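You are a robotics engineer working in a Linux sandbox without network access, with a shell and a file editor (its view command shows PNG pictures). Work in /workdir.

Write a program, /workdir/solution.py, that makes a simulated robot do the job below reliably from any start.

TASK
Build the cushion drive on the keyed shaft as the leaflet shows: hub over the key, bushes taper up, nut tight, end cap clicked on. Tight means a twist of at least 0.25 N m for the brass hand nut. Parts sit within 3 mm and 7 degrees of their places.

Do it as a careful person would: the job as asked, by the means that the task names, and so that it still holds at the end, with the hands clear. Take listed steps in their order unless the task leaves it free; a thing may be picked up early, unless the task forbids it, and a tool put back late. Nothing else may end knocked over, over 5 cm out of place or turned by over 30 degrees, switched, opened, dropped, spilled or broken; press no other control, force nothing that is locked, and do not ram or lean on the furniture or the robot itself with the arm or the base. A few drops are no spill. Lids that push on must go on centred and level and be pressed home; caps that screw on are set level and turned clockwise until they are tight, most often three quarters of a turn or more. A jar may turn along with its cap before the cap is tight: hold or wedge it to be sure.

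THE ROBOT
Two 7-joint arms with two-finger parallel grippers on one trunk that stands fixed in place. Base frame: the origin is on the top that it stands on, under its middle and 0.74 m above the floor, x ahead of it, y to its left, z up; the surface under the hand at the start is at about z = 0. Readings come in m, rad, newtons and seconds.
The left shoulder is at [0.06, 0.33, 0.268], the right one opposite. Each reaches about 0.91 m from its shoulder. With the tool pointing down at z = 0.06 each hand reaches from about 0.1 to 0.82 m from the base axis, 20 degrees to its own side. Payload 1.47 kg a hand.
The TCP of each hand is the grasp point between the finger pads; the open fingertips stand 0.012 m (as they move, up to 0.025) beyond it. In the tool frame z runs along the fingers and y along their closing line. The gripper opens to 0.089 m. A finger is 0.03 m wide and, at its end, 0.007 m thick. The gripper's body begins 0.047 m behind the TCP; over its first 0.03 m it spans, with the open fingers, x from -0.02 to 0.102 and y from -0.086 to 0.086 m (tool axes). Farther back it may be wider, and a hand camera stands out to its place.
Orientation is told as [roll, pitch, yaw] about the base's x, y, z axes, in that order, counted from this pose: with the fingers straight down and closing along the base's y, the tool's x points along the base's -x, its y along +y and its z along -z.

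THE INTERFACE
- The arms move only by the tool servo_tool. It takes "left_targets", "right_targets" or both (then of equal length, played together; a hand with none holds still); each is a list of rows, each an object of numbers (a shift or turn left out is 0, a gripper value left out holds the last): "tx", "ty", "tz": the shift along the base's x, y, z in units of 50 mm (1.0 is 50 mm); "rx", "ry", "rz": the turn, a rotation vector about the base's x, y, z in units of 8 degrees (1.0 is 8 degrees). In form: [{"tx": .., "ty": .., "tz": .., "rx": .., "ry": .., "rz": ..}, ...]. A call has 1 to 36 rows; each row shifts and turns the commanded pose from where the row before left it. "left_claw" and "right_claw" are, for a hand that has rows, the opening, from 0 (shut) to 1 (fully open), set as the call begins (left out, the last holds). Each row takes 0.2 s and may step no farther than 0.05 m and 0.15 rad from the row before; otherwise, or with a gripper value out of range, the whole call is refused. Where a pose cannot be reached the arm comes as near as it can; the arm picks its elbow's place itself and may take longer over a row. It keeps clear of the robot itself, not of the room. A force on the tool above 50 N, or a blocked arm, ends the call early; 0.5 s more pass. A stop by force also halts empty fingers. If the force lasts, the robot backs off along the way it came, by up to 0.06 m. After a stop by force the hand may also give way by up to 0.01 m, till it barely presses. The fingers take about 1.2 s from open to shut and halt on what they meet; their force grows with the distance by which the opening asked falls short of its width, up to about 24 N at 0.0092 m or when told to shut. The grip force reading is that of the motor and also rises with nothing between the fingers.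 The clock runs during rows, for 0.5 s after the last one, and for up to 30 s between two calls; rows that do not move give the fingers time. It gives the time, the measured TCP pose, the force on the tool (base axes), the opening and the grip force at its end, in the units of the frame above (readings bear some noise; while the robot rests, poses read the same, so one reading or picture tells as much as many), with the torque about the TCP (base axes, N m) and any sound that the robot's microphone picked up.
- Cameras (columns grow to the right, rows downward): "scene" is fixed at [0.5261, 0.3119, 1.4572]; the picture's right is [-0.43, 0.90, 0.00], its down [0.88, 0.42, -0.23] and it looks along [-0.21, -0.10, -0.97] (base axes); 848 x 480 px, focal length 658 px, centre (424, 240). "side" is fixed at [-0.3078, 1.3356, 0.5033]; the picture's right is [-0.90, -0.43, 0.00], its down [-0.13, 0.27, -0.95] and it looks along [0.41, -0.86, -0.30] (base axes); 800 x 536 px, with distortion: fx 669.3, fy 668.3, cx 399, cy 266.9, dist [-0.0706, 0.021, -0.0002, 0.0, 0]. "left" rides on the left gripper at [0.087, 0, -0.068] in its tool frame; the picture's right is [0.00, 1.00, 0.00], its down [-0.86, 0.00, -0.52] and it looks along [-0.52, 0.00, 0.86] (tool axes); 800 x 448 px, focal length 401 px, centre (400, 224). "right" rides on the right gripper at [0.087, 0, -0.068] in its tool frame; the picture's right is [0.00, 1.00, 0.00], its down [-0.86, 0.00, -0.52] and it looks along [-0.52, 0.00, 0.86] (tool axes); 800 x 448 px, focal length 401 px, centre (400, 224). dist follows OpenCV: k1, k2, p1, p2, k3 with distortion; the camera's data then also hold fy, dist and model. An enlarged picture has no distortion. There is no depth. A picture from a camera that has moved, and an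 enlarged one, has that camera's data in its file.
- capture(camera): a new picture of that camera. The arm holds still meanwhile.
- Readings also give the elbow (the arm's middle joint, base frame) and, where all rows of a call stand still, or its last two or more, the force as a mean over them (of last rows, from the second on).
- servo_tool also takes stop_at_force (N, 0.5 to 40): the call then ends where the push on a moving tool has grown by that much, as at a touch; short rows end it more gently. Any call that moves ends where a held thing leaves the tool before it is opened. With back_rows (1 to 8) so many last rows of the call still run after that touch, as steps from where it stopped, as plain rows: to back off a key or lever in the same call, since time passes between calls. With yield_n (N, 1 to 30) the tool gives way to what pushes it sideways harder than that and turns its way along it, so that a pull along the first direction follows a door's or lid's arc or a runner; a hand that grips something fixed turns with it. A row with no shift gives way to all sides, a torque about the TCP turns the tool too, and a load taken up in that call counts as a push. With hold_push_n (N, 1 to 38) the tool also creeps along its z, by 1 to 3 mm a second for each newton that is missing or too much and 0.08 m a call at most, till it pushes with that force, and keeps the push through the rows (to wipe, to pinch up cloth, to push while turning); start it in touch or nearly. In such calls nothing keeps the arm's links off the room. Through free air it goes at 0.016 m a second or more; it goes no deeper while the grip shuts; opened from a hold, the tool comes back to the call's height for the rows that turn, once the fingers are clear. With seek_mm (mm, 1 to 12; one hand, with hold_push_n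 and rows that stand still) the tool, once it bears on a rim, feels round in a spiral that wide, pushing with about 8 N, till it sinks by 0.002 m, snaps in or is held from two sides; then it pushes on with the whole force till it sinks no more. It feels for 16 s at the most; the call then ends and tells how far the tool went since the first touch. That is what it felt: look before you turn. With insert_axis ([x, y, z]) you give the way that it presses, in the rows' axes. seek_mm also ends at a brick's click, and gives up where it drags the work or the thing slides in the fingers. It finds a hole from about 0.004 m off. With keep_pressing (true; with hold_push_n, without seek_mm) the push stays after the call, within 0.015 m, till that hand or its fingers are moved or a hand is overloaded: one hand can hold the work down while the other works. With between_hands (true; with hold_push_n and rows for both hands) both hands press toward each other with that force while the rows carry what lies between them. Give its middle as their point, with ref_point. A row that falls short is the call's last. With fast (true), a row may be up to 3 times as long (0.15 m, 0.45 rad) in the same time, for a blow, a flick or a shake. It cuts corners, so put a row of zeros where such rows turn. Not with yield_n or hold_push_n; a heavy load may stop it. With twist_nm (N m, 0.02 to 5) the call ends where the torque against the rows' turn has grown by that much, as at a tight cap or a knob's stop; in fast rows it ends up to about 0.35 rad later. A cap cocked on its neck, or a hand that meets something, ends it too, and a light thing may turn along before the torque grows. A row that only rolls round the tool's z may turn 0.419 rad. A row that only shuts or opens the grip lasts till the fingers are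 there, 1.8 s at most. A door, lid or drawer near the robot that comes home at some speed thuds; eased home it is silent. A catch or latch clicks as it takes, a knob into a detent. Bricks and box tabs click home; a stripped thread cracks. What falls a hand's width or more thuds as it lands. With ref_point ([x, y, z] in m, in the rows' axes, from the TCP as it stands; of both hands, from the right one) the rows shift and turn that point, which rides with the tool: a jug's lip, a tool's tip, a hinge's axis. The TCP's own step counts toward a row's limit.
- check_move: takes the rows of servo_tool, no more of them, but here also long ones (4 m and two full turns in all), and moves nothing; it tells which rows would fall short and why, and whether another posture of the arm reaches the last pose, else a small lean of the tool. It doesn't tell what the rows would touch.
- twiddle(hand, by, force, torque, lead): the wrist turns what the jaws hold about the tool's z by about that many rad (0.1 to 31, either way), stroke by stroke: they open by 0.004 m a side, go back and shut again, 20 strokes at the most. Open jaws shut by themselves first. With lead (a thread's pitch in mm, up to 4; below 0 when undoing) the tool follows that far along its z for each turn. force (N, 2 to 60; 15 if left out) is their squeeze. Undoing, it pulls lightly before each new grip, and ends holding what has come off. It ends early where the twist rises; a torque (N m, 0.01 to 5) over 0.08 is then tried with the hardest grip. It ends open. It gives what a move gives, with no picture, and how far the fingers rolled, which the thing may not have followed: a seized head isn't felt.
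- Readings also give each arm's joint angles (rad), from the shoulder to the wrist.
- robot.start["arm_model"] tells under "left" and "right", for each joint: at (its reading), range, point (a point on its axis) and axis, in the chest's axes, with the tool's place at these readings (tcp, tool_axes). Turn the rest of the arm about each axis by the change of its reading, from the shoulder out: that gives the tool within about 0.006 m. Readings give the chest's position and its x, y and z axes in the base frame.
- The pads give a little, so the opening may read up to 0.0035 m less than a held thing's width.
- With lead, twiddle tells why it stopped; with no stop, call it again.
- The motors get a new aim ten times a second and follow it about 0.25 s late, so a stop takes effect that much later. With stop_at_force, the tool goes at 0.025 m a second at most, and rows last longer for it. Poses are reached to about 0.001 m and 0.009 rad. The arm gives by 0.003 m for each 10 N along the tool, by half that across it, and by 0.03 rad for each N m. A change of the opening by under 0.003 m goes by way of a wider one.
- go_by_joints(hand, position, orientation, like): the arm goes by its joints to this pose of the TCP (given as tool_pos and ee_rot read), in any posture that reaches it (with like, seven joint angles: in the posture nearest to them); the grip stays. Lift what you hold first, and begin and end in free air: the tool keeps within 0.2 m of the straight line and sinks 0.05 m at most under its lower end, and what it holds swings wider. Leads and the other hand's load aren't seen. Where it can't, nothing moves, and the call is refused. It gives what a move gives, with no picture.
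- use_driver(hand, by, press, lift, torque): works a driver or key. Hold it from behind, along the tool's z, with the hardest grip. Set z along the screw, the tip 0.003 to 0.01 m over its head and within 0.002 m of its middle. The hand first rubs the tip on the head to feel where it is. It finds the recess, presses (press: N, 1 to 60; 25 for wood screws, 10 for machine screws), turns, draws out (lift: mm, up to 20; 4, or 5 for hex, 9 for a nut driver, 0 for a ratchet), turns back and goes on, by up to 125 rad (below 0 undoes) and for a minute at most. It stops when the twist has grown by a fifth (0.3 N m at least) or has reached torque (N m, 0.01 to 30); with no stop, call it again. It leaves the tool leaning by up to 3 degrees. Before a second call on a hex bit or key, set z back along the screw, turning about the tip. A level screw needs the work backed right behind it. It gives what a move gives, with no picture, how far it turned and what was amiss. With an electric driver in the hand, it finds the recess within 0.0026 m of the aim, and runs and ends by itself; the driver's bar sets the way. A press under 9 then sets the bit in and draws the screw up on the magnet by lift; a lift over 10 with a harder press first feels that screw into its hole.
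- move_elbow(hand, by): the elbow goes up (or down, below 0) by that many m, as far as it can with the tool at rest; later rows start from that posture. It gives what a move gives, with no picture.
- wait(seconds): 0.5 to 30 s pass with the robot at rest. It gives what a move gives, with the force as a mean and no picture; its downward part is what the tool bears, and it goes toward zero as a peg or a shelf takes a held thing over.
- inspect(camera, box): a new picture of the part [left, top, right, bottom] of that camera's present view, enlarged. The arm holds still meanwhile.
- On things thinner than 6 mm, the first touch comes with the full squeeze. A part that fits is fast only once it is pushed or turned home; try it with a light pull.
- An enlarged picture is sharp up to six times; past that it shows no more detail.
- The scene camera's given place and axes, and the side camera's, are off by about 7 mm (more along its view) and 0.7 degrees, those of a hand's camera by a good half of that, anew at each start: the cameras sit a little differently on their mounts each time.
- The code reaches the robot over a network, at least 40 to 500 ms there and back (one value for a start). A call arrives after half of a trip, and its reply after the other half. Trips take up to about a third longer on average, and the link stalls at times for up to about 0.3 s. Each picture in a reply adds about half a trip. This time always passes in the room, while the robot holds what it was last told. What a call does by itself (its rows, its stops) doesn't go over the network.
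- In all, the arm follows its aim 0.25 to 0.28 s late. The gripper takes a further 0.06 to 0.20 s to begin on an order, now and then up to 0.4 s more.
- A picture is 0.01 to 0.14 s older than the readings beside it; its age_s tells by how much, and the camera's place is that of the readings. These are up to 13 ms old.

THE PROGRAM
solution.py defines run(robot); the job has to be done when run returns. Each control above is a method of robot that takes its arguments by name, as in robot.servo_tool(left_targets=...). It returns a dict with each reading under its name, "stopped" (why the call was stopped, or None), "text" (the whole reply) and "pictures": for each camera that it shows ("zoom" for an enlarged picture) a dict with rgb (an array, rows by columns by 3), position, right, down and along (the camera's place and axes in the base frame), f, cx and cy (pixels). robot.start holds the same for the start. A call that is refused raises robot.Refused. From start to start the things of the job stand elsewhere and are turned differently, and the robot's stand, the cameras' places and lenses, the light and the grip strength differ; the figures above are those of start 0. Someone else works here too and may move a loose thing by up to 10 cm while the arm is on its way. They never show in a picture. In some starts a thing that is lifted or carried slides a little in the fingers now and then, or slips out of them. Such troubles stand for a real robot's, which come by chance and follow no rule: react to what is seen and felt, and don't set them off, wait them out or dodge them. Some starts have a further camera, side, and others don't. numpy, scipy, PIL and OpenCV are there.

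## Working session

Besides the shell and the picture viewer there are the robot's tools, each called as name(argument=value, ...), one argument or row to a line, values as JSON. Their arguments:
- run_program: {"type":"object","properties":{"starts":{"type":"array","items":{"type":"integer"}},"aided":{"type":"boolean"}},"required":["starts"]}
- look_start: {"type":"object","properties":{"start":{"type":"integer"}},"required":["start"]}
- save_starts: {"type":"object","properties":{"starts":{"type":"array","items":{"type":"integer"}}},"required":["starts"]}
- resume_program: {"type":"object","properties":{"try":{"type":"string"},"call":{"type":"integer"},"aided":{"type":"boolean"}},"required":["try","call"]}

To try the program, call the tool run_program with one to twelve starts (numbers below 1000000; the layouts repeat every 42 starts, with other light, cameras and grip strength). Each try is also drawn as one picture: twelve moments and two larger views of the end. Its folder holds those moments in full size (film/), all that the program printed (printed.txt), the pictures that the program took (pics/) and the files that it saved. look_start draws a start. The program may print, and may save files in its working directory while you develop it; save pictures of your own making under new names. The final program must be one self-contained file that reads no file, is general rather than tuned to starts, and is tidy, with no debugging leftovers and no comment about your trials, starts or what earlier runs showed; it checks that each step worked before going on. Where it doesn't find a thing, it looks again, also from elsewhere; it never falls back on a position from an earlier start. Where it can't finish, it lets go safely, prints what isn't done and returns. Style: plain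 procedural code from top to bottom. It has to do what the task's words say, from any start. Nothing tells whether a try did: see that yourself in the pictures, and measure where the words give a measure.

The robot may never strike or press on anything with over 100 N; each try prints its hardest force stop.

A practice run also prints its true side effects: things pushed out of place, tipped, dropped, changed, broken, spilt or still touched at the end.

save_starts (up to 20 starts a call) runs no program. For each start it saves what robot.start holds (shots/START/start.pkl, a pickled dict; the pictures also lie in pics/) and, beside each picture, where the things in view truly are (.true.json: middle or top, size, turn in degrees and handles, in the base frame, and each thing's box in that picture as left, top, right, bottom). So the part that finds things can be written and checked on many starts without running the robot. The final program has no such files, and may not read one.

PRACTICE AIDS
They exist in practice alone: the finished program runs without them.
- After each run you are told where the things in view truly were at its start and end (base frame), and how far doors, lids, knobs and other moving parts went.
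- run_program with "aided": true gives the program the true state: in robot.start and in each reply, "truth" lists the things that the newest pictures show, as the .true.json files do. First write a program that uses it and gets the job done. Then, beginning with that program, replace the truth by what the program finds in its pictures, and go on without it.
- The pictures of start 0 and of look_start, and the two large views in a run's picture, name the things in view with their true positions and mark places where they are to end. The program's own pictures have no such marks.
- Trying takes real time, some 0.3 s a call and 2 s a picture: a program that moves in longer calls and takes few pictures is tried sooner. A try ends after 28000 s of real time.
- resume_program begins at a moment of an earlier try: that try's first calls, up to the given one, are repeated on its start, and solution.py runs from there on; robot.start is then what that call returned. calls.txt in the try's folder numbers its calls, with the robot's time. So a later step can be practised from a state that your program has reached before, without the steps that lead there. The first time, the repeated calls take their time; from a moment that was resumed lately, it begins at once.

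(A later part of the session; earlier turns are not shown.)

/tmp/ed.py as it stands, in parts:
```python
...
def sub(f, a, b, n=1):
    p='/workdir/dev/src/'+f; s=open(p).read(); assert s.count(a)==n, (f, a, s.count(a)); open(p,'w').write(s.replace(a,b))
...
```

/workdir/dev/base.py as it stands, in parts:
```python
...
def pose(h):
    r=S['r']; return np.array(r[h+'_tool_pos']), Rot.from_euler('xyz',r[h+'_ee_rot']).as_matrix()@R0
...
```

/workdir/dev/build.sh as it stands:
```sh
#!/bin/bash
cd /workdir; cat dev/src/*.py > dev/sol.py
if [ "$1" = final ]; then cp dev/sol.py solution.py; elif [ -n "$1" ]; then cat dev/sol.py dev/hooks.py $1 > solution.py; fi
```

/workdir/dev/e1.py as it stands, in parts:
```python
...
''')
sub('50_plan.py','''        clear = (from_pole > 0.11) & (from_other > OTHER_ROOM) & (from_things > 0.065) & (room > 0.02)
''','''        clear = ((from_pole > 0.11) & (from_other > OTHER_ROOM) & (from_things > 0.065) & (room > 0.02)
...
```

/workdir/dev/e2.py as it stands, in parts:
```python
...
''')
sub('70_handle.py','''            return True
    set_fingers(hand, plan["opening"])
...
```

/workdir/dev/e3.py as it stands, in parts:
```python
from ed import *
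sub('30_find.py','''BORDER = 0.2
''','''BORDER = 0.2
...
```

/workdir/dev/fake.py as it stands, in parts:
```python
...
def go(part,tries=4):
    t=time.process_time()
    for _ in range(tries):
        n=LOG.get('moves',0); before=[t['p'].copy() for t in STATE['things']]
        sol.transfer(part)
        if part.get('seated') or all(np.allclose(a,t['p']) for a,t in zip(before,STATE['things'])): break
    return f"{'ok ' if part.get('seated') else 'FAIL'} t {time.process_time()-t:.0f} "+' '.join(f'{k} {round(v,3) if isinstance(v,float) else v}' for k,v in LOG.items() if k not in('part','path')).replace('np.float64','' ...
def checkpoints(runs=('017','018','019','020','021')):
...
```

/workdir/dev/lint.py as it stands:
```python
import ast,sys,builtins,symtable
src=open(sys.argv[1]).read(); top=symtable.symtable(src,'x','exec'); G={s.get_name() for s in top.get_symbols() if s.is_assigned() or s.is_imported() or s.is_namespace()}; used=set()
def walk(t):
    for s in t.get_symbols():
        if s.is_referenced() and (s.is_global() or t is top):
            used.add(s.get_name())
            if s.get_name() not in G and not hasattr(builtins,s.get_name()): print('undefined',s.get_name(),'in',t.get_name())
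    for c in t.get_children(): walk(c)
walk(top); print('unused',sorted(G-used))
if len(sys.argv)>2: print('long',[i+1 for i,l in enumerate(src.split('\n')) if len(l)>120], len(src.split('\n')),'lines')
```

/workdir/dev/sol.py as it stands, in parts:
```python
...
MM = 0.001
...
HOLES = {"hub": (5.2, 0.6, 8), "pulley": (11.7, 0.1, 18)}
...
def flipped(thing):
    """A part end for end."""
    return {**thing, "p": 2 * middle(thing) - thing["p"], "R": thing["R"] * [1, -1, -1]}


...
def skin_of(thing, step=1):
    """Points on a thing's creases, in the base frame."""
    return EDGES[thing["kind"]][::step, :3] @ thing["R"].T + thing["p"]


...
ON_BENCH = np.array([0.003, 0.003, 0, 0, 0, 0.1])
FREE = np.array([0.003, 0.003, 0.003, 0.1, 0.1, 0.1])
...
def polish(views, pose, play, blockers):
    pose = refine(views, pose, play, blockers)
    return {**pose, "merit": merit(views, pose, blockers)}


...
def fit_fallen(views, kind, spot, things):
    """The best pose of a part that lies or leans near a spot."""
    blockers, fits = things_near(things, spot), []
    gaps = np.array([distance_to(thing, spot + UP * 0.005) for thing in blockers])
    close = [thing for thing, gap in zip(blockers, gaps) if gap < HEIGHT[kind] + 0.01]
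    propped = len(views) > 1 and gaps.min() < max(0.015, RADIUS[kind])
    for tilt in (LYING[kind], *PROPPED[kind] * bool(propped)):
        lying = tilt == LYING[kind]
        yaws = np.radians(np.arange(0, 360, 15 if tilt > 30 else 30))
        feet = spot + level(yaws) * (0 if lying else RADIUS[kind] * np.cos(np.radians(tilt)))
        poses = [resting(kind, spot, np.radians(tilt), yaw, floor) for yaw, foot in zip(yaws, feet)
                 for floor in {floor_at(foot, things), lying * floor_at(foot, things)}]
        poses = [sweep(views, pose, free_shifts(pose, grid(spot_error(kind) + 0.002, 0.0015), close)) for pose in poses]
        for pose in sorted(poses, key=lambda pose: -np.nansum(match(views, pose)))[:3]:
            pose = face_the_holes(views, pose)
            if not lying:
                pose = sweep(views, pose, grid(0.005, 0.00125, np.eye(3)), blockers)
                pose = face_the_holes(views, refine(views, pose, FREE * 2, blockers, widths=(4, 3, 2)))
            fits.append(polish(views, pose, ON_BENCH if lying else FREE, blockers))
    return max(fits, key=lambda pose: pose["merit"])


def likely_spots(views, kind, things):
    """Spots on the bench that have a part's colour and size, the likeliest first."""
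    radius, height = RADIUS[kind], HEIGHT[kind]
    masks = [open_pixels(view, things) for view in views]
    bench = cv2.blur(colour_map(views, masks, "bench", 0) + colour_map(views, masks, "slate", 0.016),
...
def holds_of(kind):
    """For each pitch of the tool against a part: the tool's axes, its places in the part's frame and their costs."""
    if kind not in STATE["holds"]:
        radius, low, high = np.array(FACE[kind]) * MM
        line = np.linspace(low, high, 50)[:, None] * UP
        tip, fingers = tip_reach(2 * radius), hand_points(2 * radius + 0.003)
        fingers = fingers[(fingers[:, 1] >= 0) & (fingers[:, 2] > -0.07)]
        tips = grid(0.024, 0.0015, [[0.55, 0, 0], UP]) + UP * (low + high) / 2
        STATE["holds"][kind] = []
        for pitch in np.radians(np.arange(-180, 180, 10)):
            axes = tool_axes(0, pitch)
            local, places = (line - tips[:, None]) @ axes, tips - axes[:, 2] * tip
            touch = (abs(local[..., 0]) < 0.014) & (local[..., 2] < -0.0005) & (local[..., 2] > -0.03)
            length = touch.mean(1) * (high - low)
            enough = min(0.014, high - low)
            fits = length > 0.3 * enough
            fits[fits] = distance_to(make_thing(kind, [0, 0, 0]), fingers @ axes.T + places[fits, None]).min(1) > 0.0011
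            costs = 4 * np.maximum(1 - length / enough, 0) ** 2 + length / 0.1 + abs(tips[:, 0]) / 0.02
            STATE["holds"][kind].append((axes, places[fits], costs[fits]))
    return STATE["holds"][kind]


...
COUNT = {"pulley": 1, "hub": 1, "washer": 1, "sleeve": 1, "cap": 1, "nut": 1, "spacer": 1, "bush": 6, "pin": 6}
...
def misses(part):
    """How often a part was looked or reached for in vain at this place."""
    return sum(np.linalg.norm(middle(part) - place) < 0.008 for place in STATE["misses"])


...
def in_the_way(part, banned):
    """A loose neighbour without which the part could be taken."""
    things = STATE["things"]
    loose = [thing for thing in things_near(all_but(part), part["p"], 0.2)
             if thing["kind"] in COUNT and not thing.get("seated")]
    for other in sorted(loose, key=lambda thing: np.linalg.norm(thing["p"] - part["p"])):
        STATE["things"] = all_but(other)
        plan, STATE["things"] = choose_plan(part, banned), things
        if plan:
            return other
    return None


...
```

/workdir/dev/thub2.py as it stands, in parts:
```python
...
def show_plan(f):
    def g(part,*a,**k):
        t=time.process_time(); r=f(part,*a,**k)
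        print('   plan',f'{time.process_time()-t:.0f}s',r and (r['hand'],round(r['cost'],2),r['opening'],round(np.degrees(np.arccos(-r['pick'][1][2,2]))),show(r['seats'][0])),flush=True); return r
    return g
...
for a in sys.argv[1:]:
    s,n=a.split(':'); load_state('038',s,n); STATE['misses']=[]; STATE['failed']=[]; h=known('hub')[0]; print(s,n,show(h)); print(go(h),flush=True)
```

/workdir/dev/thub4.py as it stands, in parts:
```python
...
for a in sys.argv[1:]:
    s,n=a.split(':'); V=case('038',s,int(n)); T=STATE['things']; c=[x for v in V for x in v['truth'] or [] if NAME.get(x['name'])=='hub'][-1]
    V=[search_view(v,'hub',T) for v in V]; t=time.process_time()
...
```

run_program(
  starts=[38,1,5,12,22,27,30],
  aided=true,
)

```text
start 38: the program ran to its end; ended at 405 s after 200 calls; force stops 0; side effects: none; picture: runs/039_start38/film.png
truly, at the start (base frame, m): small steel hub middle [0.225, 0.2, 0.023], turned 151.0 degrees; drive pin middle [0.42, 0.064, 0.008], turned -172.0 degrees; red rubber bush middle [0.439, 0.235, 0.011], turned -78.0 degrees; drive pin middle [0.172, 0.314, 0.018], turned 29.0 degrees; red rubber bush middle [0.371, -0.099, 0.011], turned 158.0 degrees; drive pin middle [0.379, 0.434, 0.018], turned 59.0 degrees; red rubber bush middle [0.369, -0.279, 0.011], turned 130.0 degrees; drive pin middle [0.505, 0.293, 0.018], turned -178.0 degrees; red rubber bush middle [0.346, -0.215, 0.011], turned 114.0 degrees; drive pin middle [0.365, 0.308, 0.018], turned 0.0 degrees; red rubber bush middle [0.437, -0.055, 0.011], turned 130.0 degrees; drive pin middle [0.201, 0.073, 0.018], turned 40.0 degrees; red rubber bush middle [0.417, -0.106, 0.011], turned 157.0 degrees; bronze bearing sleeve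 middle [0.272, 0.337, 0.019], turned -11.0 degrees; blue pulley middle [0.161, -0.082, 0.016], turned -35.0 degrees; thick steel washer middle [0.182, -0.351, 0.004], turned -50.0 degrees
truly, at the end (base frame, m): small steel hub middle [0.3, 0.05, 0.051], turned -89.0 degrees; drive pin middle [0.443, 0.062, 0.008], turned -13.0 degrees; red rubber bush middle [0.439, 0.235, 0.011], turned -78.0 degrees; drive pin middle [0.142, 0.55, 0.008], turned 136.0 degrees; red rubber bush middle [0.371, -0.099, 0.011], turned 158.0 degrees; drive pin middle [0.379, 0.434, 0.018], turned 59.0 degrees; red rubber bush middle [0.369, -0.279, 0.011], turned 130.0 degrees; drive pin middle [0.505, 0.293, 0.018], turned -178.0 degrees; red rubber bush middle [0.346, -0.215, 0.011], turned 114.0 degrees; drive pin middle [0.365, 0.308, 0.018], turned 0.0 degrees; red rubber bush middle [0.437, -0.055, 0.011], turned 130.0 degrees; drive pin middle [0.201, 0.073, 0.018], turned 40.0 degrees; red rubber bush middle [0.417, -0.106, 0.011], turned 157.0 degrees; bronze bearing sleeve middle [0.356, 0.385, 0.019], turned -12.0 degrees; blue pulley middle [0.161, -0.082, 0.016], turned -35.0 degrees; thick steel washer middle [0.182, -0.351, 0.004], turned -50.0 degrees
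Not done: hub, pin, bush, sleeve, pulley, washer, spacer, nut, cap; test over, fitted.
snapped False 405 s, real 701

start 1: the program ran to its end; ended at 964 s after 326 calls; force stops 0; side effects: none; picture: runs/039_start1/film.png
truly, at the start (base frame, m): small steel hub middle [0.492, 0.371, 0.023], turned 100.0 degrees; drive pin middle [0.299, 0.242, 0.018], turned 30.0 degrees; red rubber bush middle [0.417, 0.088, 0.011], turned 117.0 degrees; drive pin middle [0.355, 0.306, 0.018], turned -116.0 degrees; red rubber bush middle [0.354, 0.161, 0.011], turned 19.0 degrees; drive pin middle [0.465, 0.018, 0.018], turned -84.0 degrees; red rubber bush middle [0.479, 0.108, 0.011], turned -53.0 degrees; drive pin middle [0.212, 0.326, 0.018], turned 33.0 degrees; red rubber bush middle [0.485, -0.225, 0.011], turned 87.0 degrees; drive pin middle [0.464, 0.228, 0.018], turned 8.0 degrees; red rubber bush middle [0.296, 0.192, 0.011], turned -29.0 degrees; drive pin middle [0.298, 0.346, 0.018], turned 108.0 degrees; red rubber bush middle [0.303, -0.064, 0.011], turned -18.0 degrees; bronze bearing sleeve middle [0.127, 0.47, 0.019], turned -55.0 degrees; blue pulley middle [0.165, -0.142, 0.016], turned 142.0 degrees; thick steel washer middle [0.312, -0.219, 0.004], turned -122.0 degrees
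truly, at the end (base frame, m): small steel hub middle [0.405, 0.056, 0.028], turned -45.0 degrees; drive pin middle [0.299, 0.242, 0.018], turned 30.0 degrees; red rubber bush middle [0.419, 0.091, 0.011], turned 119.0 degrees; drive pin middle [0.355, 0.306, 0.018], turned -116.0 degrees; red rubber bush middle [0.354, 0.161, 0.011], turned 19.0 degrees; drive pin middle [0.465, 0.018, 0.018], turned -84.0 degrees; red rubber bush middle [0.479, 0.108, 0.011], turned -53.0 degrees; drive pin middle [0.212, 0.326, 0.018], turned 33.0 degrees; red rubber bush middle [0.485, -0.225, 0.011], turned 87.0 degrees; drive pin middle [0.459, 0.269, 0.008], turned 7.0 degrees; red rubber bush middle [0.296, 0.192, 0.011], turned -29.0 degrees; drive pin middle [0.298, 0.346, 0.018], turned 108.0 degrees; red rubber bush middle [0.303, -0.064, 0.011], turned -18.0 degrees; bronze bearing sleeve middle [0.127, 0.47, 0.019], turned -55.0 degrees; blue pulley middle [0.165, -0.142, 0.016], turned 142.0 degrees; thick steel washer middle [0.312, -0.219, 0.004], turned -122.0 degrees
Not done: hub, pin, bush, sleeve, pulley, washer, spacer, nut, cap; a hub could not be fitted.
snapped False 964 s, real 2406

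start 5: the program ran to its end; ended at 2088 s after 663 calls; force stops 0; side effects: none; picture: runs/039_start5/film.png
truly, at the start (base frame, m): small steel hub middle [0.132, 0.07, 0.023], turned -88.0 degrees; drive pin middle [0.213, 0.208, 0.018], turned -67.0 degrees; red rubber bush middle [0.329, 0.126, 0.011], turned -48.0 degrees; drive pin middle [0.342, 0.447, 0.018], turned -41.0 degrees; red rubber bush middle [0.39, 0.004, 0.011], turned 109.0 degrees; drive pin middle [0.214, 0.147, 0.018], turned -94.0 degrees; red rubber bush middle [0.403, 0.083, 0.011], turned 37.0 degrees; drive pin middle [0.173, 0.191, 0.018], turned -38.0 degrees; red rubber bush middle [0.336, 0.029, 0.011], turned -55.0 degrees; drive pin middle [0.3, 0.229, 0.018], turned 6.0 degrees; red rubber bush middle [0.121, -0.146, 0.011], turned -70.0 degrees; drive pin middle [0.431, 0.136, 0.018], turned 150.0 degrees; red rubber bush middle [0.029, -0.202, 0.011], turned 103.0 degrees; bronze bearing sleeve middle [0.429, 0.235, 0.019], turned -140.0 degrees; blue pulley middle [0.245, -0.18, 0.016], turned -70.0 degrees; thick steel washer middle [0.285, -0.333, 0.004], turned -32.0 degrees
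truly, at the end (base frame, m): small steel hub middle [0.06, 0.055, 0.028], turned -61.0 degrees; drive pin middle [0.213, 0.208, 0.018], turned -67.0 degrees; red rubber bush middle [0.329, 0.126, 0.011], turned -48.0 degrees; drive pin middle [0.342, 0.447, 0.018], turned -41.0 degrees; red rubber bush middle [0.39, 0.004, 0.011], turned 109.0 degrees; drive pin middle [0.214, 0.147, 0.018], turned -94.0 degrees; red rubber bush middle [0.403, 0.083, 0.011], turned 37.0 degrees; drive pin middle [0.173, 0.191, 0.018], turned -38.0 degrees; red rubber bush middle [0.336, 0.029, 0.011], turned -55.0 degrees; drive pin middle [0.3, 0.229, 0.018], turned 6.0 degrees; red rubber bush middle [0.121, -0.146, 0.011], turned -70.0 degrees; drive pin middle [0.431, 0.136, 0.018], turned 150.0 degrees; red rubber bush middle [0.029, -0.202, 0.011], turned 103.0 degrees; bronze bearing sleeve middle [0.429, 0.235, 0.019], turned -140.0 degrees; blue pulley middle [0.245, -0.18, 0.016], turned -70.0 degrees; thick steel washer middle [0.285, -0.333, 0.004], turned -32.0 degrees
Not done: hub, pin, bush, sleeve, pulley, washer, spacer, nut, cap; a hub could not be fitted.
snapped False 2088 s, real 4023

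start 12: the program ran to its end; ended at 1097 s after 512 calls; force stops 0; side effects: none; picture: runs/039_start12/film.png
truly, at the start (base frame, m): small steel hub middle [0.215, 0.61, 0.023], turned 18.0 degrees; drive pin middle [0.403, 0.17, 0.008], turned -169.0 degrees; red rubber bush middle [0.292, 0.297, 0.011], turned 59.0 degrees; drive pin middle [0.485, 0.303, 0.018], turned -61.0 degrees; red rubber bush middle [0.377, -0.207, 0.011], turned 7.0 degrees; drive pin middle [0.187, 0.463, 0.018], turned 111.0 degrees; red rubber bush middle [0.179, 0.168, 0.011], turned 142.0 degrees; drive pin middle [0.196, 0.21, 0.018], turned -76.0 degrees; red rubber bush middle [0.499, 0.183, 0.011], turned 169.0 degrees; drive pin middle [0.192, 0.05, 0.018], turned -103.0 degrees; red rubber bush middle [0.135, 0.141, 0.011], turned -1.0 degrees; drive pin middle [0.445, 0.58, 0.018], turned -64.0 degrees; red rubber bush middle [0.442, 0.071, 0.011], turned 70.0 degrees; bronze bearing sleeve middle [0.328, 0.542, 0.019], turned -93.0 degrees; blue pulley middle [0.265, -0.064, 0.016], turned 2.0 degrees; thick steel washer middle [0.139, -0.149, 0.004], turned -14.0 degrees
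truly, at the end (base frame, m): small steel hub middle [0.33, 0.302, 0.028], turned 47.0 degrees; drive pin middle [0.403, 0.17, 0.008], turned -169.0 degrees; red rubber bush middle [0.292, 0.297, 0.011], turned 59.0 degrees; drive pin middle [0.485, 0.303, 0.018], turned -61.0 degrees; red rubber bush middle [0.377, -0.207, 0.011], turned 7.0 degrees; drive pin middle [0.187, 0.463, 0.018], turned 111.0 degrees; red rubber bush middle [0.179, 0.168, 0.011], turned 142.0 degrees; drive pin middle [0.196, 0.21, 0.018], turned -76.0 degrees; red rubber bush middle [0.499, 0.183, 0.011], turned 169.0 degrees; drive pin middle [0.192, 0.05, 0.018], turned -103.0 degrees; red rubber bush middle [0.135, 0.141, 0.011], turned -1.0 degrees; drive pin middle [0.445, 0.58, 0.018], turned -64.0 degrees; red rubber bush middle [0.442, 0.071, 0.011], turned 70.0 degrees; bronze bearing sleeve middle [0.328, 0.542, 0.019], turned -93.0 degrees; blue pulley middle [0.265, -0.064, 0.016], turned 2.0 degrees; thick steel washer middle [0.139, -0.149, 0.004], turned -14.0 degrees
Not done: hub, pin, bush, sleeve, pulley, washer, spacer, nut, cap; a hub could not be fitted.
snapped False 1097 s, real 1576

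start 22: the program ran to its end; ended at 508 s after 246 calls; force stops 0; side effects: none; picture: runs/039_start22/film.png
truly, at the start (base frame, m): small steel hub middle [0.325, 0.2, 0.023], turned 49.0 degrees; drive pin middle [0.376, -0.077, 0.018], turned 111.0 degrees; red rubber bush middle [0.124, 0.018, 0.011], turned -116.0 degrees; drive pin middle [0.464, 0.118, 0.008], turned -123.0 degrees; red rubber bush middle [0.234, -0.272, 0.011], turned 48.0 degrees; drive pin middle [0.22, 0.319, 0.018], turned -141.0 degrees; red rubber bush middle [0.428, -0.17, 0.011], turned -110.0 degrees; drive pin middle [0.374, -0.012, 0.018], turned 31.0 degrees; red rubber bush middle [0.497, -0.162, 0.011], turned 153.0 degrees; drive pin middle [0.195, -0.027, 0.018], turned -118.0 degrees; red rubber bush middle [0.298, -0.194, 0.011], turned 164.0 degrees; drive pin middle [0.42, -0.086, 0.018], turned 51.0 degrees; red rubber bush middle [0.546, -0.334, 0.011], turned 30.0 degrees; bronze bearing sleeve middle [0.534, 0.198, 0.019], turned -6.0 degrees; blue pulley middle [0.1, -0.133, 0.016], turned -177.0 degrees; thick steel washer middle [0.176, -0.458, 0.004], turned -153.0 degrees
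truly, at the end (base frame, m): small steel hub middle [0.3, -0.05, 0.051], turned -90.0 degrees; drive pin middle [0.376, -0.077, 0.018], turned 111.0 degrees; red rubber bush middle [0.124, 0.018, 0.011], turned -116.0 degrees; drive pin middle [0.464, 0.118, 0.008], turned -123.0 degrees; red rubber bush middle [0.234, -0.272, 0.011], turned 48.0 degrees; drive pin middle [0.22, 0.319, 0.018], turned -141.0 degrees; red rubber bush middle [0.428, -0.17, 0.011], turned -110.0 degrees; drive pin middle [0.396, -0.045, 0.008], turned 34.0 degrees; red rubber bush middle [0.497, -0.162, 0.011], turned 153.0 degrees; drive pin middle [0.195, -0.027, 0.018], turned -118.0 degrees; red rubber bush middle [0.298, -0.194, 0.011], turned 164.0 degrees; drive pin middle [0.42, -0.086, 0.018], turned 51.0 degrees; red rubber bush middle [0.546, -0.334, 0.011], turned 30.0 degrees; bronze bearing sleeve middle [0.534, 0.198, 0.019], turned -6.0 degrees; blue pulley middle [0.1, -0.133, 0.016], turned -177.0 degrees; thick steel washer middle [0.176, -0.458, 0.004], turned -153.0 degrees
Not done: hub, pin, bush, sleeve, pulley, washer, spacer, nut, cap; test over, fitted.
snapped False 508 s, real 1007

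start 27: the program ran to its end; ended at 338 s after 172 calls; force stops 0; side effects: none; picture: runs/039_start27/film.png
truly, at the start (base frame, m): small steel hub middle [0.131, 0.144, 0.023], turned 66.0 degrees; drive pin middle [0.33, 0.416, 0.018], turned -174.0 degrees; red rubber bush middle [0.191, 0.019, 0.011], turned 58.0 degrees; drive pin middle [0.299, 0.169, 0.018], turned 13.0 degrees; red rubber bush middle [0.501, 0.02, 0.011], turned -9.0 degrees; drive pin middle [0.292, 0.268, 0.018], turned 120.0 degrees; red rubber bush middle [0.506, -0.021, 0.011], turned -88.0 degrees; drive pin middle [0.353, 0.205, 0.018], turned -98.0 degrees; red rubber bush middle [0.217, -0.06, 0.011], turned -10.0 degrees; drive pin middle [0.359, 0.278, 0.018], turned 61.0 degrees; red rubber bush middle [0.477, 0.172, 0.011], turned 156.0 degrees; drive pin middle [0.293, -0.053, 0.018], turned 102.0 degrees; red rubber bush middle [0.56, -0.269, 0.011], turned 114.0 degrees; bronze bearing sleeve middle [0.195, 0.273, 0.019], turned -12.0 degrees; blue pulley middle [0.291, -0.173, 0.016], turned -95.0 degrees; thick steel washer middle [0.246, -0.329, 0.004], turned 167.0 degrees
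truly, at the end (base frame, m): small steel hub middle [0.3, 0.05, 0.051], turned -90.0 degrees; drive pin middle [0.33, 0.416, 0.018], turned -174.0 degrees; red rubber bush middle [0.191, 0.019, 0.011], turned 58.0 degrees; drive pin middle [0.299, 0.169, 0.018], turned 13.0 degrees; red rubber bush middle [0.501, 0.02, 0.011], turned -9.0 degrees; drive pin middle [0.292, 0.268, 0.018], turned 120.0 degrees; red rubber bush middle [0.506, -0.021, 0.011], turned -88.0 degrees; drive pin middle [0.353, 0.205, 0.018], turned -98.0 degrees; red rubber bush middle [0.217, -0.06, 0.011], turned -10.0 degrees; drive pin middle [0.359, 0.278, 0.018], turned 61.0 degrees; red rubber bush middle [0.477, 0.172, 0.011], turned 156.0 degrees; drive pin middle [0.293, -0.053, 0.018], turned 102.0 degrees; red rubber bush middle [0.56, -0.269, 0.011], turned 114.0 degrees; bronze bearing sleeve middle [0.195, 0.273, 0.019], turned -12.0 degrees; blue pulley middle [0.291, -0.173, 0.016], turned -95.0 degrees; thick steel washer middle [0.246, -0.329, 0.004], turned 167.0 degrees
Not done: hub, pin, bush, sleeve, pulley, washer, spacer, nut, cap; test over, fitted.
snapped False 338 s, real 535

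start 30: the program ran to its end; ended at 401 s after 199 calls; force stops 0; side effects: none; picture: runs/039_start30/film.png
truly, at the start (base frame, m): small steel hub middle [0.295, 0.212, 0.023], turned 42.0 degrees; drive pin middle [0.378, 0.097, 0.018], turned 173.0 degrees; red rubber bush middle [0.31, -0.201, 0.011], turned -75.0 degrees; drive pin middle [0.146, 0.256, 0.018], turned -180.0 degrees; red rubber bush middle [0.504, 0.046, 0.011], turned 83.0 degrees; drive pin middle [0.164, 0.059, 0.018], turned -89.0 degrees; red rubber bush middle [0.573, -0.221, 0.011], turned 0.0 degrees; drive pin middle [0.177, 0.195, 0.018], turned 178.0 degrees; red rubber bush middle [0.416, -0.144, 0.011], turned -167.0 degrees; drive pin middle [0.479, 0.464, 0.018], turned -143.0 degrees; red rubber bush middle [0.479, -0.021, 0.011], turned 27.0 degrees; drive pin middle [0.175, -0.007, 0.018], turned 134.0 degrees; red rubber bush middle [0.535, -0.11, 0.011], turned 72.0 degrees; bronze bearing sleeve middle [0.366, 0.364, 0.019], turned -153.0 degrees; blue pulley middle [0.288, -0.094, 0.016], turned -178.0 degrees; thick steel washer middle [0.305, -0.265, 0.004], turned 6.0 degrees
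truly, at the end (base frame, m): small steel hub middle [0.3, 0.05, 0.051], turned -91.0 degrees; drive pin middle [0.378, 0.097, 0.018], turned 173.0 degrees; red rubber bush middle [0.31, -0.201, 0.011], turned -75.0 degrees; drive pin middle [0.146, 0.256, 0.018], turned -180.0 degrees; red rubber bush middle [0.504, 0.046, 0.011], turned 83.0 degrees; drive pin middle [0.164, 0.059, 0.018], turned -89.0 degrees; red rubber bush middle [0.573, -0.221, 0.011], turned 0.0 degrees; drive pin middle [0.177, 0.195, 0.018], turned 178.0 degrees; red rubber bush middle [0.416, -0.144, 0.011], turned -167.0 degrees; drive pin middle [0.479, 0.464, 0.018], turned -143.0 degrees; red rubber bush middle [0.479, -0.021, 0.011], turned 27.0 degrees; drive pin middle [0.175, -0.007, 0.018], turned 134.0 degrees; red rubber bush middle [0.535, -0.11, 0.011], turned 72.0 degrees; bronze bearing sleeve middle [0.366, 0.373, 0.019], turned -156.0 degrees; blue pulley middle [0.288, -0.094, 0.016], turned -178.0 degrees; thick steel washer middle [0.305, -0.265, 0.004], turned 6.0 degrees
Not done: hub, pin, bush, sleeve, pulley, washer, spacer, nut, cap; test over, fitted.
snapped False 401 s, real 634
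```

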